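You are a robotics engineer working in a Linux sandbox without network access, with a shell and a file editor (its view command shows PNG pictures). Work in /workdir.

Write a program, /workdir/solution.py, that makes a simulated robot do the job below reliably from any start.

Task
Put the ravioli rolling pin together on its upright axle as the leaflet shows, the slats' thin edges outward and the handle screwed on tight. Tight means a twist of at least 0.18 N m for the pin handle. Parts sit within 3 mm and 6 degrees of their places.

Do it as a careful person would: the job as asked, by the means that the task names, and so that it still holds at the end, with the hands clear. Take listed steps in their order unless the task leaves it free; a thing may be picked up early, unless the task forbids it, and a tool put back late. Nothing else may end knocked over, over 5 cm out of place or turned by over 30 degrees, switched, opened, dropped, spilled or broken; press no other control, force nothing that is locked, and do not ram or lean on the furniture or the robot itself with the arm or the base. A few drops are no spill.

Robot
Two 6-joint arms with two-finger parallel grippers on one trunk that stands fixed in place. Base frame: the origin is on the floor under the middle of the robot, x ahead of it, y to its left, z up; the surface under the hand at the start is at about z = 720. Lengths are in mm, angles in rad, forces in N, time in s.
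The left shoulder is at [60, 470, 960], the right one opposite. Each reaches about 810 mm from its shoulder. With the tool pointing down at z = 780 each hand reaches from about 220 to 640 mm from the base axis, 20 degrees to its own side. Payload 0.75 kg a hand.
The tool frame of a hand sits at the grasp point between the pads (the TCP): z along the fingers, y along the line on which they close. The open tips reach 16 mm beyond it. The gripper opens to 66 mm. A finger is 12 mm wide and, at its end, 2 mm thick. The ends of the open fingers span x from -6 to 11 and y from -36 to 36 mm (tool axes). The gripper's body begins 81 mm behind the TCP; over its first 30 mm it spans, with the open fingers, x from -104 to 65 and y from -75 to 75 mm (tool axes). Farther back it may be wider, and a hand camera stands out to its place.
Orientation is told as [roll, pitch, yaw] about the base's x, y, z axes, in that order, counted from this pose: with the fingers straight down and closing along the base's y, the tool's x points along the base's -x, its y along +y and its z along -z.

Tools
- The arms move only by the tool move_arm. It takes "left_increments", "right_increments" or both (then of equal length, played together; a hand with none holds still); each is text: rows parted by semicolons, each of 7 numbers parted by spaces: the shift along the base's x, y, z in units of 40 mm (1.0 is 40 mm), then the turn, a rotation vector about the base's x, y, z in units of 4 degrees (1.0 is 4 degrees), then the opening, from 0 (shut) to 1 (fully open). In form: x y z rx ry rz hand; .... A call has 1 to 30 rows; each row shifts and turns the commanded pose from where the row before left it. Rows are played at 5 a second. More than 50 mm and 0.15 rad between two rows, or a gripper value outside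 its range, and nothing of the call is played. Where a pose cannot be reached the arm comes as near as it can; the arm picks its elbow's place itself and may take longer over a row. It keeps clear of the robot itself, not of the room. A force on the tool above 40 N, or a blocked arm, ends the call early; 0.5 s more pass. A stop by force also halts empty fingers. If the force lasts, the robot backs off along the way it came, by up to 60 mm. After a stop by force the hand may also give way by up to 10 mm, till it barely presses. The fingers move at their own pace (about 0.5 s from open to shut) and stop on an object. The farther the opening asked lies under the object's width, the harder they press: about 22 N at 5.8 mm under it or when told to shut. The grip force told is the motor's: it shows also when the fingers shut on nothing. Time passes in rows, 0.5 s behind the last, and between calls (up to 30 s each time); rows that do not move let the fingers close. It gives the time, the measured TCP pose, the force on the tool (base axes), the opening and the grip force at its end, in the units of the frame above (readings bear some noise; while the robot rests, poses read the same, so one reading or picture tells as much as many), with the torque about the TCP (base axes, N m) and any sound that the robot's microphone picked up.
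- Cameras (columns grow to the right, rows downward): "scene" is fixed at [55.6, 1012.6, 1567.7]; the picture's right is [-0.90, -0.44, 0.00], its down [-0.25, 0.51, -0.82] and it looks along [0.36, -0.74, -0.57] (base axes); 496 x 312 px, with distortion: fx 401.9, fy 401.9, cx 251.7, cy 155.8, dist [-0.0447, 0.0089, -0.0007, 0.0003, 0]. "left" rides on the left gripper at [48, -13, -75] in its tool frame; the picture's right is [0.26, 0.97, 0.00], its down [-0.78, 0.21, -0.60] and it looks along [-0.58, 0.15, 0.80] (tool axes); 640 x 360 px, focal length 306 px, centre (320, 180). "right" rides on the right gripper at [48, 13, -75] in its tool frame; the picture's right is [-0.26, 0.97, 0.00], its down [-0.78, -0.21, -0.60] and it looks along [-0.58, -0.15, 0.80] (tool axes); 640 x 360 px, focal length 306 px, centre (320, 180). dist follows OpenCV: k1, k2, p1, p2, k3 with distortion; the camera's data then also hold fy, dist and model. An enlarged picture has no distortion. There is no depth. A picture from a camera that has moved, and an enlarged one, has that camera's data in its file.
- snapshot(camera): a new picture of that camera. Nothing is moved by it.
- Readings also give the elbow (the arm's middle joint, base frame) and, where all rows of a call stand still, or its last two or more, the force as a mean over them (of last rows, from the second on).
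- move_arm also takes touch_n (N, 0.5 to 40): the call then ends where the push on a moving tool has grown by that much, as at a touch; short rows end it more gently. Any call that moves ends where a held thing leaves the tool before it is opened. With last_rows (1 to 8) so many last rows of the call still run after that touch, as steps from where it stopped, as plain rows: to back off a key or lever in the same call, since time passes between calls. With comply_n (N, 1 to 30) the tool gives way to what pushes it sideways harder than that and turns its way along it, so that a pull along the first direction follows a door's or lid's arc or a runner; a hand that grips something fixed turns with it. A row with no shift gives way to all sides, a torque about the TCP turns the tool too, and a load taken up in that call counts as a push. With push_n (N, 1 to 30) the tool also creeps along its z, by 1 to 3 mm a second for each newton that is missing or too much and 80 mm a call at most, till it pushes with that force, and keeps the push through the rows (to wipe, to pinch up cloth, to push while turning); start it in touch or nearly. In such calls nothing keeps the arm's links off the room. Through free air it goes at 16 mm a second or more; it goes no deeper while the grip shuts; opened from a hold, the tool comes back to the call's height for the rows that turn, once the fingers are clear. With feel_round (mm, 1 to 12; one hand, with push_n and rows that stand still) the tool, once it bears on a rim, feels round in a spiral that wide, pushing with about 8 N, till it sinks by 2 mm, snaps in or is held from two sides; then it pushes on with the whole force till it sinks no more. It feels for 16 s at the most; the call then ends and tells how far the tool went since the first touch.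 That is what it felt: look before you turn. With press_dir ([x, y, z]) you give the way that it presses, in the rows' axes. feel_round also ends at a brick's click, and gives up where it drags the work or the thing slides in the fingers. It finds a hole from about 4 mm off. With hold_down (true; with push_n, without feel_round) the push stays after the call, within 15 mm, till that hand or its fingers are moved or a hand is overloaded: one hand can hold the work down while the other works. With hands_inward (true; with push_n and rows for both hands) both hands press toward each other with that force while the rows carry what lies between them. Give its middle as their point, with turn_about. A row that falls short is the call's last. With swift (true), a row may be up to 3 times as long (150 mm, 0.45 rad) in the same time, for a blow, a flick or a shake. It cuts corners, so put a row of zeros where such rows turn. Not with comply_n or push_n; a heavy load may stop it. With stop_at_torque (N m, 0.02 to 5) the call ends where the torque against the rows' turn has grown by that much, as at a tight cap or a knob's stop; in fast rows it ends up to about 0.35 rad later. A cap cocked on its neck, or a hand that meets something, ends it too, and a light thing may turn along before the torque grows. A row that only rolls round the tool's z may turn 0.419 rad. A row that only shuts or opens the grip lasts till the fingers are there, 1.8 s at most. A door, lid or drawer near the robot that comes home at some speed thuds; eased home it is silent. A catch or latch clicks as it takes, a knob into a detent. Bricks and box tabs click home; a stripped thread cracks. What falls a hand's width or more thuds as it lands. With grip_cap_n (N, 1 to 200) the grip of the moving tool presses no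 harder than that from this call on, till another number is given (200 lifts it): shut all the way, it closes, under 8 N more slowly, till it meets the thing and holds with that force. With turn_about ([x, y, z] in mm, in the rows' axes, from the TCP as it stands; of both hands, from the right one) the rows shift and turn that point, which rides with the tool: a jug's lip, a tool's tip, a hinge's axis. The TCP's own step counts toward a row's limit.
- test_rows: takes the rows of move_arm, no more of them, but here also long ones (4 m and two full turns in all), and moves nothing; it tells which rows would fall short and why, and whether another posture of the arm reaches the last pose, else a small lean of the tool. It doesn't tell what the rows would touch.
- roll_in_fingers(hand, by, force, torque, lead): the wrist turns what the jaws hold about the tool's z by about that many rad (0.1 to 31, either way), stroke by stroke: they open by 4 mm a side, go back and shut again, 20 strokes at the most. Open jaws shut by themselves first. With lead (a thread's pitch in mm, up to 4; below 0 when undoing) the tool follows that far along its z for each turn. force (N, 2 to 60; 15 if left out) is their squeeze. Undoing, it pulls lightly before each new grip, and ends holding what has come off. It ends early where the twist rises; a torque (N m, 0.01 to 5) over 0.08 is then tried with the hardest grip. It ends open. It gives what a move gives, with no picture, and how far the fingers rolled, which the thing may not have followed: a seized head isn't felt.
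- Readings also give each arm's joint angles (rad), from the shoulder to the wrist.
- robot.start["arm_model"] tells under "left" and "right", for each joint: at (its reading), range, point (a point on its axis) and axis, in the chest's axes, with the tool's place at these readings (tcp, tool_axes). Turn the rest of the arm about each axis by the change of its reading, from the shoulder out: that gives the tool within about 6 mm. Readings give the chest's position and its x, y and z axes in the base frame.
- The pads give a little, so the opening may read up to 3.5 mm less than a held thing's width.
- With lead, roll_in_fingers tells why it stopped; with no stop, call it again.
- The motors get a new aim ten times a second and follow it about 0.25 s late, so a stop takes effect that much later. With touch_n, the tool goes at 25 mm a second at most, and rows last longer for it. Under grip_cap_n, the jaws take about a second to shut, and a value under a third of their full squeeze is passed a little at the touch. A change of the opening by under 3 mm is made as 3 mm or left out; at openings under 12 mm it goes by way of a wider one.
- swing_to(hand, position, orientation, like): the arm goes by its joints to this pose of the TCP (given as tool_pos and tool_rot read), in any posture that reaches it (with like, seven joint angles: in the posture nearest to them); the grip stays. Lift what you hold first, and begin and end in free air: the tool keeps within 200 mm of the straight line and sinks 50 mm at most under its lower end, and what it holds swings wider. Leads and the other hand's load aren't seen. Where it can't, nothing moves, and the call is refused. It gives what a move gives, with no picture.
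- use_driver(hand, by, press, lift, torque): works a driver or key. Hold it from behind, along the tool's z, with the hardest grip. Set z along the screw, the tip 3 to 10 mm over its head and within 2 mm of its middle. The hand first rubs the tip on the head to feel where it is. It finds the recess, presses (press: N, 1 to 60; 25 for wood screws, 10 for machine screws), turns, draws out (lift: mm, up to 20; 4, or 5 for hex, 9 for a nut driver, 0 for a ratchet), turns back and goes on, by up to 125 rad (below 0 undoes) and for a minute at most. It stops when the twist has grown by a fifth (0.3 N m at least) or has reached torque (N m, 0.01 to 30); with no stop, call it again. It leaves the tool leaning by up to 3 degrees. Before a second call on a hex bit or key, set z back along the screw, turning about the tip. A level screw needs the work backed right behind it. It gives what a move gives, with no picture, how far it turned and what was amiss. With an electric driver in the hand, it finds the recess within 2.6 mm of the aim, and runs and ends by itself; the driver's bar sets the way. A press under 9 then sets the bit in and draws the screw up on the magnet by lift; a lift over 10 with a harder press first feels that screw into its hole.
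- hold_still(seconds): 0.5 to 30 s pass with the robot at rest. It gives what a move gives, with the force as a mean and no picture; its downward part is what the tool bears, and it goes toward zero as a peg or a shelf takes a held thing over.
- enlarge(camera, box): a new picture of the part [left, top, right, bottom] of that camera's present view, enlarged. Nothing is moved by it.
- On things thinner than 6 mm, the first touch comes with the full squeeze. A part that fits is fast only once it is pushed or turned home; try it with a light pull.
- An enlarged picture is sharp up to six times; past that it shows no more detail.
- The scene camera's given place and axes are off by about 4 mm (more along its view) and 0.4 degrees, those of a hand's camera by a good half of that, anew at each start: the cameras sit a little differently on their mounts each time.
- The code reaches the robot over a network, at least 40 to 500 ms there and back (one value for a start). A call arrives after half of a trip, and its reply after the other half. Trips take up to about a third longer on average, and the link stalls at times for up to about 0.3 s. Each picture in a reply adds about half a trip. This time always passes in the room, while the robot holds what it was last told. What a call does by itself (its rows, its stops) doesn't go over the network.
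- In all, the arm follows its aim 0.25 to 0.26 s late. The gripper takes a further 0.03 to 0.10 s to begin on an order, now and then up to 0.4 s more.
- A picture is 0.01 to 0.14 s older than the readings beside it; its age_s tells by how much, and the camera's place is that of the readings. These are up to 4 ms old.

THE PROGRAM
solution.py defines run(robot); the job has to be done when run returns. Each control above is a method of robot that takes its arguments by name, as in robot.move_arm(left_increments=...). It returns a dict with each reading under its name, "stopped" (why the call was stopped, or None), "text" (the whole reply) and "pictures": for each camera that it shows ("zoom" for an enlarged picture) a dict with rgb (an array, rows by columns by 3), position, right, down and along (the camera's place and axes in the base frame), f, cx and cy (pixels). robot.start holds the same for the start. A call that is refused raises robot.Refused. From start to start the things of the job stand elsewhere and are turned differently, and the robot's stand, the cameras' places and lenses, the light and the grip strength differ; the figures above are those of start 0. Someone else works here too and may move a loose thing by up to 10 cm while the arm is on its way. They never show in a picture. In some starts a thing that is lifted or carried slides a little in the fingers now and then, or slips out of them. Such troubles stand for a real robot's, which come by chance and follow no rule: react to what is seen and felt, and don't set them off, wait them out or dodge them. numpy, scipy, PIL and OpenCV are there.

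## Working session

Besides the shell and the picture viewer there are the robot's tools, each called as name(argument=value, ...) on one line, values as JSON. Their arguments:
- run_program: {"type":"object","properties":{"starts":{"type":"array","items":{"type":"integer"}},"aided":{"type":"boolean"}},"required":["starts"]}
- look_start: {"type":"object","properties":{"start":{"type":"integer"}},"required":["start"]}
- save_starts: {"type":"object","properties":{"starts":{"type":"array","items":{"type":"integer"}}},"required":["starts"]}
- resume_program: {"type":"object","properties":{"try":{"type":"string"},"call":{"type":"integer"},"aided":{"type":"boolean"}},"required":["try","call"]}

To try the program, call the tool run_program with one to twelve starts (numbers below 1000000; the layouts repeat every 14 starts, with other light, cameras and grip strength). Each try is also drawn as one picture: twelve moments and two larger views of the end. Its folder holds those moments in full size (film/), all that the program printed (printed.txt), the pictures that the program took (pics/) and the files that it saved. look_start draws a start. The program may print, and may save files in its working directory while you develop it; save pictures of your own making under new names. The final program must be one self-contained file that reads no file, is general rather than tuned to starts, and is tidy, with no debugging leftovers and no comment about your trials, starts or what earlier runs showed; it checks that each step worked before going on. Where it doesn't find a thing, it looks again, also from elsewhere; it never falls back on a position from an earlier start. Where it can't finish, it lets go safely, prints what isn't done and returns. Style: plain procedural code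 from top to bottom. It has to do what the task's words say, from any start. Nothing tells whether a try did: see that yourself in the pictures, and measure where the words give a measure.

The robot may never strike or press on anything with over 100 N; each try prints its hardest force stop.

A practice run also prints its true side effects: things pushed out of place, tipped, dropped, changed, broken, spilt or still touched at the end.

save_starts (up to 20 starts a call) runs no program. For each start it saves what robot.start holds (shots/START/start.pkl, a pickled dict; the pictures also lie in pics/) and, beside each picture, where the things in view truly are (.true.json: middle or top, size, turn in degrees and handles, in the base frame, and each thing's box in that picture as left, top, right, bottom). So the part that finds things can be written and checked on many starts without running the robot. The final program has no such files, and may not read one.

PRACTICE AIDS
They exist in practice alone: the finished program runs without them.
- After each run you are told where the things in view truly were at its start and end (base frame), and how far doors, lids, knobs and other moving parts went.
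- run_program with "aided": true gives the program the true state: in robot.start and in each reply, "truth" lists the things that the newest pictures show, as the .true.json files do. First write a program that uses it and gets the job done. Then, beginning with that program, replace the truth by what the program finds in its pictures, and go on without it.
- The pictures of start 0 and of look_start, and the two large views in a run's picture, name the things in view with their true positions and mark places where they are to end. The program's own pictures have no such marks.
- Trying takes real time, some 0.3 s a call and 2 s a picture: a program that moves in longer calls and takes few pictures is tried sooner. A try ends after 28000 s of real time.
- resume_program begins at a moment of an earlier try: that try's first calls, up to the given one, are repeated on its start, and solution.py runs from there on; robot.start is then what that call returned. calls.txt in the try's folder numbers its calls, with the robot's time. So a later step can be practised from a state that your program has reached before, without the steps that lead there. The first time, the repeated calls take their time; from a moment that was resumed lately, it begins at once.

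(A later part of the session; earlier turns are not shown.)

```bash
cd /workdir && cat dev/p9_run.py dev/p8_work.py
```

```text
# ---------------------------------------------------------------- the job

PARTS = [("disc", 100), ("sleeve", 124), ("disc", 148), ("sleeve", 172), ("disc", 196), ("sleeve", 220), ("disc", 244),
         ("slat", 172), ("slat", 172), ("slat", 172), ("slat", 172), ("collar", 252), ("handle", 296)]
NOTCH_BEARING = np.radians(190)


def get_ready(robot):
    """Find the arms' errors and all things; gives the yaw at which the axle stands.

    Each arm first maps the table alone: till then it can't tell the other arm's finds apart.
    """
    clear_map()
    for hand in reversed(HANDS):
        THINGS.clear()
        view = take_picture(robot, hand)
        observe_fingers(hand, view)
        discover(hand, view)
        park(robot, other_hand(hand))
        for _, place, heading in [entry for entry in SURVEY if entry[0] == hand][:2]:
            look_over(robot, hand, place, heading, 400)
    survey(robot, 6)
    say(missing_kinds(), against_truth())
    if not things_of("axle") or not things_of("holder"):
        raise Trouble("the axle or the slat holder is not to be found")
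    for hand, heading in (("right", 0.7), ("left", -0.5)):
        park(robot, other_hand(hand))
        go_to_see(robot, hand, carry(axle_pose(), [0, 0, 230]), 150, heading, 0.8)
        look(robot, hand)
        if not all(look_closely(robot, hand, carry(axle_pose(), [0, 0, 230]), 45, things_of("axle"))):
            raise Trouble("the cameras don't agree on the axle")
    say("home", np.degrees(yaw_of(axle_pose())), against_truth())
    mark("surveyed")
    return yaw_of(axle_pose())


def get_clear(robot, hand):
    """Bring a hand into free air: lift what it carries, or else open it and draw it back."""
    if load_of(hand):
        set_fingers(robot, hand, 0)
        glide(robot, hand, shifted(tool_pose(hand), (lift_for(load_of(hand)) - 15) * UP))
    elif clearance(hand, true_joints(hand)) < 15:
        relax(robot, hand)
        set_fingers(robot, hand, min(ARMS[hand]["gap"] + 16, OPEN))
        back_off(robot, hand)


def fit_part(robot, kind, height, home):
    """Fetch a part, put it in its place and see that it is there."""
    if not load_of("left") and kind in ("slat", "collar"):
        face_pin(robot, [NOTCH_BEARING - yaw for yaw in free_notches()] or [home])
    thing = fetch(robot, kind, height)
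    try:
        {"slat": slide_in, "handle": stand_on_stud}.get(kind, thread_on)(robot, thing, height)
    except Trouble:
        if thing["state"] == "held" or "seat" not in thing:
            raise
        get_clear(robot, "left")
    if thing["state"] == "lost" or thing["missed"]:
        search_axle(robot, thing)
    say(against_truth())
    mark("part%d" % len(things_of(None, "placed")))


def persist(robot, step, *arguments):
    """Do a step. After a trouble, get the hands clear and begin it anew, every other time with a new grip."""
    for attempt in range(9):
        try:
            for hand in HANDS * (attempt > 0):
                get_clear(robot, hand)
                if load_of(hand) and (hand == "right" or attempt % 2 == 0):
                    put_down(robot, hand, load_of(hand))
            return step(robot, *arguments)
        except Trouble as trouble:
            last = trouble
            for hand in HANDS:
                doubt_arm(hand)
    raise last


def withdraw(robot):
    """Leave both hands empty and clear of everything."""
    for hand in HANDS:
        if load_of(hand):
            put_down(robot, hand, load_of(hand))
        get_clear(robot, hand)
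    for hand in HANDS:
        park(robot, hand)


def run(robot):
    set_up_arms(robot.start)
    try:
        home = persist(robot, get_ready)
        for kind, height in PARTS:
            persist(robot, fit_part, kind, height, home)
        print("The pin is together; its handle is tight at %.2f N m." % persist(robot, screw_on, home))
    except Trouble as trouble:
        left_over = [kind for kind, _ in PARTS[len(things_of(None, "placed")):]]
        print("Not done: %s, because %s." % (", ".join(left_over + ["tightening the handle"]), trouble))
    try:
        persist(robot, withdraw)
    except Trouble as trouble:
        print("The hands are not clear: %s." % trouble)


# ---------------------------------------------------------------- planning grips

PAD = np.array([2.0, 0.0, 11.5])
OPENINGS = {"disc": OPEN, "collar": OPEN, "sleeve": 52, "handle": 52, "slat": 34}
RELEASES = dict(OPENINGS, slat=22)
HALF_LENGTHS = {"disc": 4, "collar": 4, "sleeve": 20, "handle": 40, "slat": 76}
HOVER = 50 * UP
SLAT_LEANS = (55, 62, 70, 78)
SLAT_BURDEN = 8.6  # N, from the force read and the arm's sag: its friction and half of the holder's weight


def tool_for(point, azimuth, lean, camera_above):
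    """The tool pose that has the pads at a point."""
    return pose(point, tool_axes(azimuth, lean, camera_above)) @ pose(-PAD)


def over_table(tool, kind):
    """A tool pose at a part, raised till the open fingers' ends clear the table."""
    corners = [(x, side * OPENINGS[kind] / 2, 16) for x in (-1.8, 9) for side in (1, -1)]
    return shifted(tool, UP * max(0, TABLE + 1.2 - carry(tool, corners)[:, 2].min()))


def grips(thing):
    """Tool poses at which the jaws could take a thing from the table or the holder."""
    frame, kind = thing["frame"], thing["kind"]
    across, along = np.arctan2(frame[1, 1], frame[0, 1]), np.arctan2(frame[1, 2], frame[0, 2])
    if kind == "slat" and abs(frame[2, 2]) > 0.7:
        holds, leans = [(frame[:3, 3] + 62 * np.sign(frame[2, 2]) * frame[:3, 2], across + side) for side in (0, np.pi)], SLAT_LEANS
    elif abs(frame[2, 2]) > 0.7:
        point = frame[:3, 3] + {"sleeve": 5, "handle": 8}.get(kind, 0) * UP
        holds = [(point, azimuth) for azimuth in np.radians(np.arange(0, 360, 7.5))]
        leans = {"sleeve": (45, 38, 30, 20), "handle": (50, 60, 70)}.get(kind, (40, 47, 35, 30, 25, 15))
    elif kind == "slat":
        holds, leans = [(carry(frame, [0, 0, -60]), along), (carry(frame, [0, 0, 60]), along + np.pi)], (10, 20, 30)
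    else:
        holds = [(carry(frame, [0, 0, 8 * (kind == "handle")]), along + side) for side in (0, np.pi)]
        leans = (1, 10, 20, 30, 40)
    for (point, azimuth), lean, camera_above in itertools.product(holds, np.radians(leans), (True, False)):
        yield over_table(tool_for(point, azimuth, lean, camera_above), kind)


def comfort(hand, path):
    """From 0 to 1: how well joint angles keep off their limits and off a straight wrist."""
    wrist = abs(path[:, 4])
    return np.clip(min(joint_room(hand, path).min() / 0.3, (wrist.min() - 0.12) / 0.3, (1.85 - wrist.max()) / 0.2), 0, 1)


def easiest_path(hand, tools):
    """The easiest joint angles along tool poses, with their comfort."""
    best = (0, None)
    for joints in postures(hand, tools[0]):
        if joint_room(hand, joints) > 0.05:
            path = follow(hand, joints, tools)
            if len(path) == len(tools) and comfort(hand, path) > best[0]:
                best = (comfort(hand, path), path)
    return best


def way_down(hand, tool, height, count):
    return easiest_path(hand, [shifted(tool, lift * UP) for lift in np.linspace(height, 0, count)])


def lift_for(thing):
    """How far a thing must rise to be free of the holder, the axle or the table."""
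    if thing["state"] == "stored":
        return 90
    place = carry(inverse(axle_pose()), thing_pose(thing)[:3, 3])
    return max(50, (np.hypot(*place[:2]) < 40) * (AXLE_TOP + 20 + HALF_LENGTHS[thing["kind"]] - place[2]))


def rate_approach(hand, thing, tool, gone=()):
    """How good the way from above to a tool pose at a thing is (0 for none), and the joint angles above."""
    lift = 50 if thing["hand"] else lift_for(thing)
    ease, path = way_down(hand, tool, lift, int(lift / 12))
    if ease == 0:
        return 0, None
    room = clearance(hand, path, OPENINGS[thing["kind"]], [thing, *gone])
    if room.min() < 0.3 or room[0] < 8:
        return 0, None
    return ease * (1 + 0.5 * (clearance(hand, path, OPENINGS[thing["kind"]] + 12, [thing, *gone]).min() > 0.3)), path[0]


def free_notches():
    """The turns about the axle of the notches that hold no slat yet."""
    taken = [slat["seat"][:3, 0] for slat in things_of("slat", "placed")]
    return [yaw for yaw in np.arange(4) * np.pi / 2 if all(turn(2, yaw)[:, 0] @ side < 0.5 for side in taken)]


def flips(kind):
    """The turns end for end after which a part looks the same."""
    return [np.eye(3)] + [turn(0, np.pi)] * (kind != "handle")


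def seats(kind, height):
    """All poses in the axle's axes at which a part is in its place."""
    yaws = free_notches() if kind == "slat" else np.radians(np.arange(0, 360, 90 if kind == "disc" else 7.5))
    place = [NOTCH_RADIUS * (kind == "slat"), 0, height]
    return [pose(axes=turn(2, yaw)) @ pose(place, flip) for yaw in yaws for flip in flips(kind)]


def rate_seat(hand, thing, seat, held, known):
    """How good the way down the axle is for a part held like that: its rating and its joint angles."""
    tool = axle_pose() @ seat @ inverse(held)
    key = tuple(np.round(np.r_[tool[:3, :3].ravel() * 25, tool[2, 3] / 30]))
    if key not in known:
        known[key] = (0, None)
        lift = AXLE_TOP + 20 + HALF_LENGTHS[thing["kind"]] - seat[2, 3]
        ease, path = way_down(hand, tool, lift, 12) if tool[2, 2] < 0.4 else (0, None)
        if ease > 0:
            room = np.minimum.accumulate(clearance(hand, path, RELEASES[thing["kind"]], [thing]))
            drop = lift * min(1, (room < 1).sum() / 11)
            if drop < max(lift - 70, 1):
                known[key] = (ease + 0.6 * (tool[2, 0] > 0) + 0.5 * (1 - drop / 150) + 0.01 * min(room[-1], 15), path)
    return known[key]


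def best_seat(hand, thing, height, held, known):
    options = [(*rate_seat(hand, thing, seat, held, known), seat) for seat in seats(thing["kind"], height)]
    return max(options, key=lambda option: option[0])


def plan_pick(hand, thing, height=None):
    """The best grip on a thing, for its place at a height of the axle if given: rating, grip, joint angles above."""
    best, known = (0, None, None), {}
    for tool in grips(thing):
        rating, joints = rate_approach(hand, thing, tool)
        if rating > 0 and height is None:
            rating *= 1 + 0.3 * (tool[2, 0] > 0) - 0.2 * tool[2, 2]
        elif rating > 0:
            rating *= best_seat(hand, thing, height, inverse(tool) @ thing["frame"], known)[0]
        if rating > best[0]:
            best = (rating, inverse(thing["frame"]) @ tool, joints)
    return best


# ---------------------------------------------------------------- picking up and putting down


def shut(robot, hand, width, what):
    set_fingers(robot, hand, 0)
    set_fingers(robot, hand, 0)
    say("gap", what, ARMS[hand]["gap"], robot.last[hand + "_grasp_force"])
    if not -5.5 < ARMS[hand]["gap"] - width < 2.5:
        set_fingers(robot, hand, min(width + 24, OPEN))
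        raise Trouble("the fingers did not get hold of the %s" % what)


def grasp(robot, hand, thing):
    """Shut the fingers on a thing, which centres it between them."""
    shut(robot, hand, WIDTHS[thing["kind"]], thing["kind"])
    held = inverse(tool_pose(hand)) @ thing_pose(thing)
    held[1, 3] -= carry(held, [0, 0, (inverse(held) @ np.r_[PAD, 1])[2]])[1]
    put(thing, tool_pose(hand) @ held, doubts(1.0, 0.04), hand)
    thing["state"] = "held"


def find_load(robot, thing, eye, point=None, radius=None):
    """Find how a thing lies in the fingers, also after a slide; gives the view, or None where it doesn't show the thing."""
    point = thing_pose(thing)[:3, 3] if point is None else point
    view = take_picture(robot, eye, point, radius or max(HALF_LENGTHS[thing["kind"]] + 8, 34))
    pivot = inverse(thing["frame"]) @ pose(PAD)
    for shift, angle, least in ((0.2, 0.006, 0.52), (2, 0.06, 0.6), (6, 0.2, 0.65)):
        loosen(thing, adjoint(pivot) @ doubts(shift, angle) @ adjoint(pivot).T)
        if observe(eye, view, thing, least):
            return view
    return None


def see_load(robot, thing, *arguments):
    view = find_load(robot, thing, *arguments)
    if view is None:
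        raise Trouble("the %s is not to be seen in the fingers" % thing["kind"])
    return view


def approach(robot, hand, thing, grip, above):
    """Bring the open fingers down round a thing, looking at it on the way."""
    lift = lift_for(thing)
    travel(robot, hand, above)
    set_fingers(robot, hand, OPEN)
    if lift > 50:
        glide(robot, hand, shifted(thing["frame"] @ grip, HOVER))
    look(robot, hand)
    if thing["missed"]:
        glide(robot, hand, shifted(thing["frame"] @ grip, lift * UP))
        give_up_place(thing)
    if OPENINGS[thing["kind"]] < OPEN:
        set_fingers(robot, hand, OPENINGS[thing["kind"]])
    for height in (16, 2):
        settle(robot, hand, shifted(thing["frame"] @ grip, height * UP), 2, PAD)
        if look_closely(robot, hand, carry(thing["frame"] @ grip, PAD), 36, [thing]) == [False]:
            glide(robot, hand, shifted(tool_pose(hand), lift * UP))
            give_up_place(thing)
    settle(robot, hand, thing["frame"] @ grip, 1.0, PAD)


def pick(robot, hand, thing, grip, above):
    """Take a thing and lift it free. Where a slat jams and brings the holder along, set them down again."""
    lift, stored = lift_for(thing), thing["state"] == "stored"
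    approach(robot, hand, thing, grip, above)
    low = tool_pose(hand)
    try:
        grasp(robot, hand, thing)
    finally:
        glide(robot, hand, shifted(tool_pose(hand), lift * UP), 6)
    if not stored:
        return
    holder = things_of("holder")[0]
    jostle(holder_and_slats(), holder["frame"], table_doubt(holder["frame"], 2, 0.03))
    burden = 0.3 * (low[2, 3] + lift - tool_pose(hand)[2, 3]) - ARMS[hand]["force"][2]
    say("burden", float(burden))
    if burden > SLAT_BURDEN:
        glide(robot, hand, shifted(low, -4 * UP), 4)
        relax(robot, hand)
        put(thing, low @ thing["frame"], doubts(1, 0.03), follows=thing_motion(holder))
        thing["state"] = "stored"
        jostle(holder_and_slats(), holder["frame"], table_doubt(holder["frame"], 5, 0.1))
        set_fingers(robot, hand, OPENINGS["slat"])
        glide(robot, hand, shifted(tool_pose(hand), HOVER))
        raise Trouble("the slat jams in the holder")


def back_off(robot, hand, distance=55):
    """Draw the fingers back and up, by the freest straight way."""
    tool, options = tool_pose(hand), []
    level = unit(tool[:3, 2] * [1, 1, 0])
    for direction in (-tool[:3, 2], unit(UP - level), UP, -level, unit(0.4 * UP - level)):
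        tools = straight(tool, shifted(tool, distance * direction), 8)
        path = follow(hand, true_joints(hand), tools)
        if len(path) == len(tools):
            options.append((np.minimum(clearance(hand, path), 20).sum(), tools))
    if options:
        trace(robot, hand, max(options, key=lambda option: option[0])[1])


def plan_put_down(hand, thing):
    """A pose on a free spot of the table for a held thing, where both arms reach it, and the joint angles above."""
< truncated lines 346-585 >
...ool_at(thing, mouth + 3), 0.9, lower_end(thing), 0.3)
    inch(robot, "left", tool_at(thing, level - 2), lower_end(thing), 0.5, 6)
    pin_moved(0.03)
    say("dip", mouth, level, level_of(thing), misses("left", tool_at(thing, level), lower_end(thing), 1)[0], robot.last["left_force"])
    return level_of(thing) < level + 4


def lower(robot, thing, level):
    """Slide a part down to a level; tells whether it got there."""
    glide(robot, "left", tool_at(thing, level - 3), 5)
    say("lower", level, level_of(thing), misses("left", tool_at(thing, level), lower_end(thing), 1)[0], robot.last["left_force"])
    return level_of(thing) < level + 6


def note_seated(thing, lift=0.0):
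    """Put a part on the map at its seat, or so far over it; it counts as missed till a picture shows it."""
    put(thing, axle_pose() @ shifted(thing["seat"], lift * UP), doubts([0.3, 0.3, 0.5], [0.01, 0.01, 0.02]),
        follows=thing_motion(things_of("axle")[0]))
    thing.update(state="placed", missed=1)


def leave_in_seat(robot, thing, lift=0.0):
    relax(robot, "left")
    note_seated(thing, lift)
    set_fingers(robot, "left", RELEASES[thing["kind"]])
    pin_moved(0.05)


def thread_on(robot, thing, height):
    """Lower a held disc, sleeve or collar down the axle to its height."""
    see_load(robot, thing, "left")
    bring_over(robot, thing, height)
    for _ in range(4):
        glide(robot, "left", tool_at(thing, AXLE_TOP + 10))
        line_up(robot, thing, AXLE_TOP + 3, [])
        lowest = lowest_level(thing)
        say("lowest", lowest, height - HALF_LENGTHS[thing["kind"]])
        if lowest > SHAFT_TOP - 1:
            raise Trouble("the %s lies wrong in the fingers" % thing["kind"])
        if dip(robot, thing, SHAFT_TOP, max(SHAFT_TOP - 10, lowest)) and lower(robot, thing, lowest):
            leave_in_seat(robot, thing)
            back_off(robot, "left")
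            look(robot, "left")
            return
    raise Trouble("the %s won't go down the axle" % thing["kind"])


def pass_disc(robot, slat, mouth, level):
    """Lower a slat's end through the notch of a lower disc, whose top is at mouth; tells whether it got to a level.

    Where it meets the disc it is lifted a little and tried with other tilts about the notches that already guide it.
    """
    pivot = pose(carry(axle_pose(), [*slat["seat"][:2, 3], mouth / 2 + 144]))
    for attempt in range(13):
        tilt = (attempt > 0) * (0.033 + 0.004 * attempt) * turn(2, 2.4 * attempt)[0]
        lean = nudge(pivot, np.r_[0, 0, 0, tilt]) @ inverse(pivot)
        over, under = lean @ tool_at(slat, mouth + 5), lean @ tool_at(slat, level)
        trace(robot, "left", straight(tool_pose("left"), over, 6) + [over] + straight(over, under, 5))
        say("pass", mouth, attempt, level, level_of(slat), misses("left", under, lower_end(slat), 1)[0], robot.last["left_force"])
        if level_of(slat) < level + 8:
            return True
    return False


def press_home(robot, slat):
    """Push a slat down with the shut fingers, till they meet the top disc; where it sticks, again from other sides."""
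    edge = np.array([-4.0, 0.0, 10.0])
    top = carry(axle_pose(), [*slat["seat"][:2, 3], STACK_TOP])
    flush = pose(top, tool_pose("left")[:3, :3]) @ pose(-edge * [np.sign(tool_pose("left")[2, 0]), 1, 1])
    glide(robot, "left", shifted(tool_pose("left"), 30 * UP))
    set_fingers(robot, "left", 0)
    for attempt in range(5):
        glide(robot, "left", shifted(flush, 2.5 * (attempt > 0) * turn(2, 2.4 * attempt)[0] - (3 + 3 * attempt) * UP), 6)
        proud = (tool_pose("left") - flush)[2, 3]
        say("pressed", proud, robot.last["left_force"])
        glide(robot, "left", shifted(flush, (proud + 25) * UP))
        if proud < 6:
            break
    glide(robot, "left", shifted(tool_pose("left"), 25 * UP))
    pin_moved(0.05)
    return proud < 6


def slide_in(robot, slat, height):
    """Slide a held slat down a free row of notches."""
    bring_over(robot, slat, height)
    headings = [0.1, 1.4]
    go_to_see(robot, "right", carry(axle_pose(), [0, 0, 290]), 200, headings[0], 1.2, 40)
    look(robot, "right")
    for _ in range(6):
        glide(robot, "left", tool_at(slat, AXLE_TOP + 10))
        line_up(robot, slat, STACK_TOP + 6, headings)
        lowest = lowest_level(slat)
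        say("lowest", lowest)
        if lowest > 170:
            raise Trouble("the slat has slid too far in the fingers")
        if dip(robot, slat, STACK_TOP, STACK_TOP - 9) and pass_disc(robot, slat, 200, 184):
            pass_disc(robot, slat, 152, max(lowest, 135))
            leave_in_seat(robot, slat)
            if press_home(robot, slat):
                look(robot, "right")
            return
        headings.reverse()
    raise Trouble("the slat won't go into its notch")


def stand_on_stud(robot, handle, height):
    """Lower the held handle over the stud, till it stands on the thread."""
    see_load(robot, handle, "left")
    bring_over(robot, handle, height)
    headings = [0.1, 1.4]
    for _ in range(5):
        glide(robot, "left", tool_at(handle, AXLE_TOP + 10))
        line_up(robot, handle, AXLE_TOP + 4, headings)
        if dip(robot, handle, AXLE_TOP, AXLE_TOP - 6):
            leave_in_seat(robot, handle, THREAD)
            back_off(robot, "left")
            look(robot, "right")
            return
        headings.reverse()
    raise Trouble("the handle won't go over the stud")


def search_axle(robot, thing):
    """Look along the axle for a part that was let go or lost there. Where it hangs over its seat, it is loose again."""
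    kind, seat, options = thing["kind"], thing["seat"], []
    forget(thing)
    lifts = np.arange(0, AXLE_TOP + HALF_LENGTHS[kind] - seat[2, 3] + 1, 5)
    lifts = {"handle": [THREAD], "slat": [0, 8, 56, 104]}.get(kind, lifts)
    spread = doubts([1.5, 1.5, 0.8], 0.04) if kind == "slat" else doubts([1.5, 1.5, 2.5], [0.03, 0.03, 0.2])
    for hand, heading in (("left", -0.5), ("right", 0.5)):
        park(robot, other_hand(hand))
        go_to_see(robot, hand, carry(axle_pose(), [0, 0, seat[2, 3] / 2 + 140]), 250, heading, 1.1, 60)
        view = look(robot, hand)
        colour, blockers = wood_mask(hand, view, kind), blockers_for(hand)
        for lift in lifts:
            guess = seen_from(hand, {"hand": None, "frame": axle_pose() @ shifted(seat, lift * UP)})[0]
            fit = fit_shape(view, SHAPES[kind], guess, spread, blockers)
            if fit and fit["share"] > 0.62 and colour[silhouette(view, SHAPES[kind], fit["frame"])].mean() > 0.6:
                options.append((fit["share"] + 0.02 * (lift == 0), camera_pose(hand) @ fit["frame"]))
        if options:
            break
    else:
        raise Trouble("the %s is not on the axle" % kind)
    frame = max(options, key=lambda option: option[0])[1]
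    lift = carry(inverse(axle_pose()), frame[:3, 3])[2] - seat[2, 3]
    say("search_axle", kind, lift, [round(option[0], 2) for option in options])
    if lift > lifts[0] + 3.5:
        put(thing, frame, doubts(1.5, 0.04))
        thing["state"] = "loose"
        raise Trouble("the %s hangs over its place" % kind)
    note_seated(thing, lifts[0])


# ---------------------------------------------------------------- turning about the axle

FLANGE_GRIP, STUD_GRIP, HANDLE_GRIP = 94, 263, 305
STROKE, PITCH, TIGHT = 1.6, 1.25, 0.18


def sweep(start, angle, sink=0.0):
    """Tool poses that go from start round the axle."""
    shares = np.linspace(0, 1, int(abs(angle) / 0.125) + 2)
    return [axle_pose() @ pose(-sink * share * UP, turn(2, angle * share)) @ inverse(axle_pose()) @ start for share in shares]


def plan_sweep(hand, level, angle, opening, cameras):
    """The best grip round the pin at a level for a turn by an angle: its rating, the tool's pose and the joint angles behind it."""
    best, point = (0, None, None), carry(axle_pose(), [0, 0, level])
    facing = np.arctan2(*(point - ARMS[hand]["shoulder"])[1::-1])
    pin = things_of("axle") + [part for part in things_of(None, "placed")
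                               if abs(part["seat"][2, 3] - level) < HALF_LENGTHS[part["kind"]] + 20]
    for aside, lean, camera_above in itertools.product(np.radians(np.arange(-60, 61, 10)), np.radians([45, 55, 65, 75, 85]), cameras):
        start = tool_for(point, facing + aside - angle / 2, lean, camera_above)
        ease, path = easiest_path(hand, [nudge(start, [0, 0, -back, 0, 0, 0]) for back in (70, 45, 20)] + sweep(start, angle))
        rating = ease and ease - 0.03 * abs(np.diff(path, axis=0)).sum()
        if rating > best[0] and clearance(hand, path, opening, pin).min() > 10:
            best = (rating, start, path[0])
    if best[0] == 0:
        raise Trouble("the %s hand can't get at the pin" % hand)
    return best[1:]


def reach_round(robot, hand, level, angle, opening, cameras):
    """Put a hand's open fingers round the pin at a level, ready for a turn by an angle; gives the tool's pose."""
    start, behind = plan_sweep(hand, level, angle, opening, cameras)
    travel(robot, hand, behind)
    set_fingers(robot, hand, opening)
    before = axle_pose()
    for back in (35, 0):
        look(robot, hand)
        start, before = shifted(start, carry(axle_pose(), [0, 0, level]) - carry(before, [0, 0, level])), axle_pose()
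        settle(robot, hand, nudge(start, [0, 0, -back, 0, 0, 0]), 1.5, PAD)
    return start


def let_go(robot, hand, opening):
    """Open the fingers that hold the pin and draw them straight back."""
    relax(robot, hand)
    set_fingers(robot, hand, opening)
    glide(robot, hand, nudge(tool_pose(hand), [0, 0, -60, 0, 0, 0]))


def turn_with(robot, hand, start, angle):
    """Take the gripped pin round by an angle."""
    before = tool_pose(hand)
    trace(robot, hand, sweep(start, angle))
    pin_moved(0.05, yaw_of(tool_pose(hand) @ inverse(before)))


def turn_pin(robot, angle):
    """Turn the pin by its stud, stroke by stroke."""
    strokes = int(abs(angle) / 0.9) + 1
    park(robot, "right")
    start = reach_round(robot, "left", STUD_GRIP, angle / strokes, 40, [True])
    for stroke in range(strokes):
        if stroke:
            set_fingers(robot, "left", 40)
            trace(robot, "left", sweep(start, angle / strokes)[::-1])
            settle(robot, "left", start, 2, PAD)
        shut(robot, "left", 7.5, "stud")
        turn_with(robot, "left", start, angle / strokes)
    let_go(robot, "left", 40)
    if not all(look_closely(robot, "left", carry(axle_pose(), [0, 0, 250]), 40, [top_part()])):
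        pin_moved(0.3)
        look_closely(robot, "left", carry(axle_pose(), [0, 0, 250]), 40, [top_part()])
        raise Trouble("the pin did not turn as it should")


def turn_to(yaw):
    """The shortest turn that gives the pin a yaw."""
    return (yaw - yaw_of(axle_pose()) + np.pi) % (2 * np.pi) - np.pi


def face_pin(robot, yaws):
    """Turn the pin to about the handiest of these yaws."""
    for _ in range(5):
        angle = min((turn_to(yaw) for yaw in yaws), key=lambda angle: abs(angle - 0.3))
        if abs(angle) < 0.25:
            return
        turn_pin(robot, np.clip(angle, -1.75, 1.75))
    raise Trouble("the pin won't turn")


# ---------------------------------------------------------------- screwing the handle on


def hold_pin(robot, yaw):
    """Take the pin by its flange with the right hand, and hold it at a yaw."""
    look(robot, "right")
    angle = np.clip(turn_to(yaw), -0.5, 0.5)
    start = reach_round(robot, "right", FLANGE_GRIP, angle, OPEN, [True, False])
    shut(robot, "right", WIDTHS["disc"], "pin")
    turn_with(robot, "right", start, np.clip(turn_to(yaw), angle - 0.1, angle + 0.1))
    jostle(things_of("axle") + things_of(None, "placed"), axle_pose(), doubts(0.2, [0.008, 0.008, 0.01]))


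def stroke(robot, start, opening):
    """Go back round the handle from start with open fingers, then clockwise with this opening, pressing down lightly.

    Gives the torque about the axle at the end, as the mean of what the two arms read.
    """
    take_command(robot, "left")
    back = sweep(start, STROKE)[1:]
    path = follow("left", true_joints("left"), back + sweep(back[-1], -STROKE, 3)[1:])
    if len(path) < 2 * len(back):
        raise Trouble("the left arm can't get round the handle")
    back, forth = np.split(commands_along("left", path), 2)
    openings = [OPENINGS["handle"]] * (len(back) + 2) + [opening] * (len(forth) + 1)
    play(robot, "left", np.vstack([ARMS["left"]["command"], back, back[-1], back[-1], forth]), openings)
    left, right = [arm["torque"][2] + np.cross((tool_pose(hand) - axle_pose())[:3, 3] / 1000, arm["force"])[2]
                   for hand, arm in ARMS.items()]
    say("stroke", opening, ARMS["left"]["gap"], float(left), float(right), offset(start, tool_pose("left"))[:3])
    return (left - right) / 2


def handle_lift():
    handle = things_of("handle", "placed")[0]
    return (inverse(top_part()["frame"] @ inverse(top_part()["seat"])) @ handle["frame"] - handle["seat"])[2, 3]


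def screw_on(robot, yaw):
    """Hold the pin at a yaw and turn the handle till it is down and the fingers slip on it; gives the twist.

    Strokes with open fingers tell how much of the torque is the arms' own friction. Rows are
    relative and their errors add up, so every few strokes the command is set anew.
    """
    handle = things_of("handle", "placed")[0]
    needed, twists = max(0, handle_lift()) / PITCH * 2 * np.pi / STROKE, []
    hold_pin(robot, yaw)
    start = nudge(reach_round(robot, "left", HANDLE_GRIP, STROKE, OPENINGS["handle"], [False]), [0, 0, 4, 0, 0, 0])
    friction = np.mean([stroke(robot, start, OPENINGS["handle"]) for _ in range(2)])
    for count in range(1, int(needed) + 13):
        if count % 4 == 0:
            swing(robot, "left", true_joints("left"))
        twists.append(stroke(robot, start, 0) - friction)
        twist = np.sort(twists[-4:])[-3:].mean()
        if not -7 < ARMS["left"]["gap"] - WIDTHS["handle"] < 2.5:
            raise Trouble("the fingers lost the handle")
        if handle_lift() > 0:
            handle["frame"] = shifted(handle["frame"], -PITCH * STROKE / (2 * np.pi) * UP)
        if count >= max(needed, 5) and twist >= TIGHT and np.mean(twists[-5:-2]) >= 0.85 * TIGHT:
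            break
    say("twists", needed, (100 * np.array(twists)).round())
    let_go(robot, "left", OPENINGS["handle"])
    let_go(robot, "right", OPEN)
    pin_moved(0.05)
    go_to_see(robot, "right", carry(axle_pose(), [0, 0, 262]), 170, 0.7, 1.2, 35)
    loosen(handle, doubts([0.2, 0.2, 2.5], 0.005))
    look(robot, "right")
    seen = look_closely(robot, "right", carry(axle_pose(), [0, 0, 268]), 40, [top_part(), handle])
    say("handle lift", seen, handle_lift(), against_truth())
    if not seen[1] or handle_lift() > 2 or twist < TIGHT:
        raise Trouble("the handle does not get down and tight")
    return twist
```

```bash
cd /workdir && sed -n 234,480p dev/p8_work.py
```

```text
    if options:
        trace(robot, hand, max(options, key=lambda option: option[0])[1])


def plan_put_down(hand, thing):
    """A pose on a free spot of the table for a held thing, where both arms reach it, and the joint angles above."""
    options = []
    for x, y in DICE.uniform([300, -120], [470, 200], (40, 2)):
        room = min(np.hypot(*(thing_pose(other)[:2, 3] - [x, y])) - 45 * (other["state"] != "loose") for other in THINGS if other is not thing)
        options.append((min(room, 110) - 0.2 * np.hypot(x - 380, y - 60), x, y))
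    rests = [rest for rest in RESTS if rest[0] == thing["kind"]]
    for least, (_, height, axes, _), (_, x, y) in itertools.product((0.8, 0.1), rests, sorted(options, reverse=True)):
        frames = [pose([x, y, TABLE + height], turn(2, yaw) @ axes @ flip)
                  for yaw in np.radians(np.arange(0, 360, 15)) for flip in flips(thing["kind"])]
        tools = [over_table(shifted(frame @ inverse(thing["frame"]), UP), thing["kind"]) for frame in frames]
        rating, above, frame = max(((*rate_approach(hand, thing, tool), frame) for tool, frame in zip(tools, frames)),
                                   key=lambda option: option[0])
        if rating > least:
            return frame, above
    raise Trouble("no free spot for the %s" % thing["kind"])


def put_down(robot, hand, thing):
    """Set a held thing on the table."""
    find_load(robot, thing, hand)
    frame, above = plan_put_down(hand, thing)
    travel(robot, hand, above)
    look(robot, hand)
    find_load(robot, thing, hand)
    glide(robot, hand, shifted(frame @ inverse(thing["frame"]), 6 * UP))
    glide(robot, hand, shifted(frame @ inverse(thing["frame"]), -4 * UP), 4)
    say("touch", thing_pose(thing)[2, 3] - frame[2, 3])
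    frame[:2, 3] = thing_pose(thing)[:2, 3]
    relax(robot, hand)
    put(thing, frame, table_doubt(frame, 2, 0.05))
    thing["state"] = "loose"
    set_fingers(robot, hand, OPENINGS[thing["kind"]])
    glide(robot, hand, shifted(tool_pose(hand), HOVER))
    look(robot, hand)


# ---------------------------------------------------------------- getting at the parts

HOLDER_MOVED = np.zeros(3)
HOLDER_SHIFT, HOLDER_TURN, EASY = 38, 0.38, 0.6
DRAG_DEPTH = 68 * UP


def holder_motion(step):
    """The motion, in the base's axes, that shifts the holder by step[:2] and turns it by step[2]."""
    middle = things_of("holder")[0]["frame"][:3, 3]
    return pose(middle + [*step[:2], 0], turn(2, step[2])) @ pose(-middle)


def ease_of_taking(thing, gone):
    """How good the best grip on a thing is, up to EASY, without the things that will be gone by then."""
    best = 0
    for hand in HANDS[:1 if thing["kind"] == "slat" else 2]:
        for tool in grips(thing):
            best = max(best, rate_approach(hand, thing, tool, gone)[0])
            if best > EASY:
                return EASY
    return best


def ease_after(step, things, gone):
    """How well the hardest of some things could be taken after a step of the holder; 0 where it would hit something."""
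    group, motion = holder_and_slats(), holder_motion(step)
    frames = [member["frame"] for member in group]
    rim = ring(fourfold([(50, y) for y in range(-50, 50, 10)]), 5)
    rim = np.vstack([carry(holder_motion(share * step) @ frames[0], rim) for share in (0.5, 1)])
    for thing in things_of(None, "loose") + things_of("axle"):
        if step.any() and block_distance(carry(inverse(thing["frame"]), rim), BLOCKS[thing["kind"]][0]).min() < 8:
            return 0
    for member in group:
        member["frame"] = motion @ member["frame"]
    ease = min(ease_of_taking(thing, gone) for thing in things)
    for member, frame in zip(group, frames):
        member["frame"] = frame
    return ease


def plan_drag(step):
    """The best grip on a slat by which to drag the holder a step: rating, slat, grip and joint angles above.

    The jaws close across the slat's two edges, or less firmly on the flanks of its thick edge.
    """
    best = (0, None, None, None)
    for slat, quarter, lean, camera_above in itertools.product(things_of("slat", "stored"), range(4), SLAT_LEANS, (True, False)):
        point, firmness = (carry(slat["frame"], [0, 0, 62]), 1) if quarter % 2 else (carry(slat["frame"], [-5, 0, 62]), 0.5)
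        tool = tool_for(point, yaw_of(slat["frame"]) + quarter * np.pi / 2, np.radians(lean), camera_above)
        rating, above = rate_approach("left", slat, tool)
        low, end = shifted(tool, -DRAG_DEPTH), holder_motion(step) @ shifted(tool, -DRAG_DEPTH)
        down = straight(shifted(tool, lift_for(slat) * UP), low, 20)
        tools = down + straight(low, end, 15) + straight(end, shifted(end, DRAG_DEPTH + HOVER), 20)
        path = follow("left", above, tools) if rating else []
        if (len(path) == len(tools) and firmness * comfort("left", path) > best[0]
                and clearance("left", path[:len(down)], OPENINGS["slat"], [slat]).min() > 1
                and clearance("left", path, OPENINGS["slat"], holder_and_slats()).min() > 3):
            best = (firmness * comfort("left", path), slat, inverse(slat["frame"]) @ tool, above)
    return best


def drag_holder(robot, step, slat, grip, above):
    """Take a slat just over its socket and draw the holder along by it."""
    approach(robot, "left", slat, grip, above)
    glide(robot, "left", shifted(tool_pose("left"), -DRAG_DEPTH), 6)
    shut(robot, "left", 13, "slat")
    holder, before = things_of("holder")[0], tool_pose("left")
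    glide(robot, "left", holder_motion(step) @ before, 4)
    relax(robot, "left")
    motion, first = tool_pose("left") @ inverse(before), holder["frame"]
    jostle(holder_and_slats(), first, table_doubt(first, 5, 0.15), yaw_of(motion))
    for member in holder_and_slats():
        member["frame"] = shifted(member["frame"], (motion @ first - first)[:3, 3] * [1, 1, 0])
    for member in things_of("slat", "stored"):
        loosen(member, doubts([0.6, 0.6, 0.2], [0.012, 0.012, 0.04]))
    set_fingers(robot, "left", OPENINGS["slat"])
    glide(robot, "left", shifted(tool_pose("left"), DRAG_DEPTH + HOVER), 6)
    set_fingers(robot, "left", OPEN)
    look(robot, "left")
    HOLDER_MOVED[:] += [*(holder["frame"] - first)[:2, 3], yaw_of(holder["frame"] @ inverse(first))]
    say("dragged", step * [1, 1, 57], HOLDER_MOVED * [1, 1, 57], holder["missed"], against_truth())


def make_room(robot, things, gone):
    """Where the hardest of some things is awkward to take, shift the holder a little, if that helps."""
    now = ease_after(np.zeros(3), things, gone) if things_of("slat", "stored") else EASY
    if now == EASY:
        return
    read_holder(robot)
    toward = unit((ARMS["left"]["shoulder"] - things_of("holder")[0]["frame"][:3, 3])[:2])
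    shifts = [np.zeros(2)] + [HOLDER_SHIFT * turn(2, angle)[:2, :2] @ toward for angle in (0, 0.7, -0.7, 1.4, -1.4)]
    steps = [np.r_[shift, angle] - HOLDER_MOVED for angle in (0, HOLDER_TURN, -HOLDER_TURN) for shift in shifts]
    for ease, step in sorted(((ease_after(step, things, gone), step) for step in steps), key=lambda option: -option[0]):
        say("room", float(now), float(ease), step * [1, 1, 57])
        if ease < now + 0.1:
            return
        rating, *drag = plan_drag(step)
        if rating > 0.2:
            return drag_holder(robot, step, *drag)


def best_pick(hands, things, height=None):
    """The best of all grips of these hands on these things: rating, hand, thing, grip, joint angles above."""
    plans = [(plan_pick(hand, thing, height), hand, thing) for thing in things for hand in hands]
    (rating, grip, above), hand, thing = max(plans, key=lambda plan: plan[0][0])
    return rating, hand, thing, grip, above


def fetch(robot, kind, height):
    """Get a part of this kind into the left hand, held so that it can go to its place. Awkward ones are first moved nearer."""
    if load_of("left"):
        return load_of("left")
    for attempt in range(5):
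        if LOST or not things_of("holder") or not things_of(kind, "loose", "stored"):
            survey(robot)
        park(robot, "right")
        if kind == "slat" and things_of("holder"):
            if "slat" in missing_kinds():
                suppose_slats(things_of("holder")[0])
            read_holder(robot)
        loose = [thing for thing in things_of(kind, "loose", "stored") if thing.get("facing", True)]
        if not loose:
            raise Trouble("no %s is to be found" % kind)
        if kind == "slat":
            make_room(robot, things_of(None, "loose", "stored"), things_of("slat", "stored"))
        else:
            make_room(robot, [max(loose, key=lambda thing: ease_of_taking(thing, []))], [])
        direct = best_pick(["left"], loose, height)
        say("direct", kind, float(direct[0]), direct[2]["frame"][:3, 3])
        ferry = best_pick(HANDS, loose) if direct[0] <= (attempt == 0 and kind != "slat") else direct
        rating, hand, thing, grip, above = plan = ferry if ferry[0] > 1.3 * direct[0] else direct
        if rating == 0:
            raise Trouble("no hand can reach the %s" % kind)
        park(robot, other_hand(hand))
        pick(robot, hand, thing, grip, above)
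        if plan is direct:
            return thing
        put_down(robot, hand, thing)
        park(robot, hand)
    raise Trouble("the %s can't be taken as needed" % kind)


# ---------------------------------------------------------------- putting parts on the axle


def top_part():
    """The uppermost disc or collar on the axle."""
    return max(things_of("disc", "placed") + things_of("collar", "placed"), key=lambda thing: thing["seat"][2, 3])


def lower_end(thing):
    """The middle of a held part's lower end, in the tool's axes."""
    return carry(thing["frame"], [0, 0, -HALF_LENGTHS[thing["kind"]] * np.sign(thing["seat"][2, 2])])


def tool_at(thing, level):
    """The tool pose that holds a part in line with its seat, its lower end at a level of the axle."""
    guide = top_part()["frame"] @ inverse(top_part()["seat"]) if thing["kind"] == "slat" else axle_pose()
    lift = level + HALF_LENGTHS[thing["kind"]] - thing["seat"][2, 3]
    return guide @ shifted(thing["seat"], lift * UP) @ inverse(thing["frame"])


def level_of(thing):
    return carry(inverse(axle_pose()) @ tool_pose("left"), lower_end(thing))[2]


def bring_over(robot, thing, height):
    """Choose a held part's seat and bring it beside the top of the axle."""
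    rating, path, thing["seat"] = best_seat("left", thing, height, thing["frame"], {})
    say("seat", float(rating), path[0] if rating else None)
    if rating == 0:
        raise Trouble("the %s lies wrong in the fingers" % thing["kind"])
    over, thing["way"] = tool_at(thing, AXLE_TOP + 18), path[3::3]
    travel(robot, "left", nearest_posture("left", shifted(over, -45 * unit(over[:3, 2] * [1, 1, 0])), path[0]))
    look_closely(robot, "left", carry(axle_pose(), [0, 0, 240]), 45, things_of("axle"))


def lowest_level(thing):
    """The level down to which the fingers can go with a held part's lower end, and open there."""
    levels = np.linspace(AXLE_TOP, thing["seat"][2, 3] - HALF_LENGTHS[thing["kind"]], 60)
    path = follow("left", true_joints("left"), [tool_at(thing, level) for level in levels])
    free = np.r_[clearance("left", path, RELEASES[thing["kind"]], [thing]) > 1, False] if len(path) else [False]
    return levels[max(np.argmin(free) - 1, 0)]


def line_up(robot, thing, level, headings):
    """Hold a part's lower end in line at a level, as the left camera sees it, or the right one from these headings."""
    for number in range(5):
        settle(robot, "left", tool_at(thing, level), 1.2 if number else 2.5, lower_end(thing), 0.3)
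        if headings:
            point = carry(tool_at(thing, level), lower_end(thing))
            if number < len(headings):
                go_to_see(robot, "right", point, 160, headings[number], 1.15, 35)
            view = see_load(robot, thing, "right", point + 12 * UP, 42)
            observe("right", view, top_part())
        else:
            observe("left", see_load(robot, thing, "left"), things_of("axle")[0])
        if number + 1 >= len(headings) and distance_to("left", tool_at(thing, level), lower_end(thing), 0.3) < 2:
            break


def dip(robot, thing, mouth, level):
    """Lower a part's end from just over the level of a mouth to a level in it; tells whether it went in."""
    settle(robot, "left", tool_at(thing, mouth + 3), 0.9, lower_end(thing), 0.3)
    inch(robot, "left", tool_at(thing, level - 2), lower_end(thing), 0.5, 6)
```

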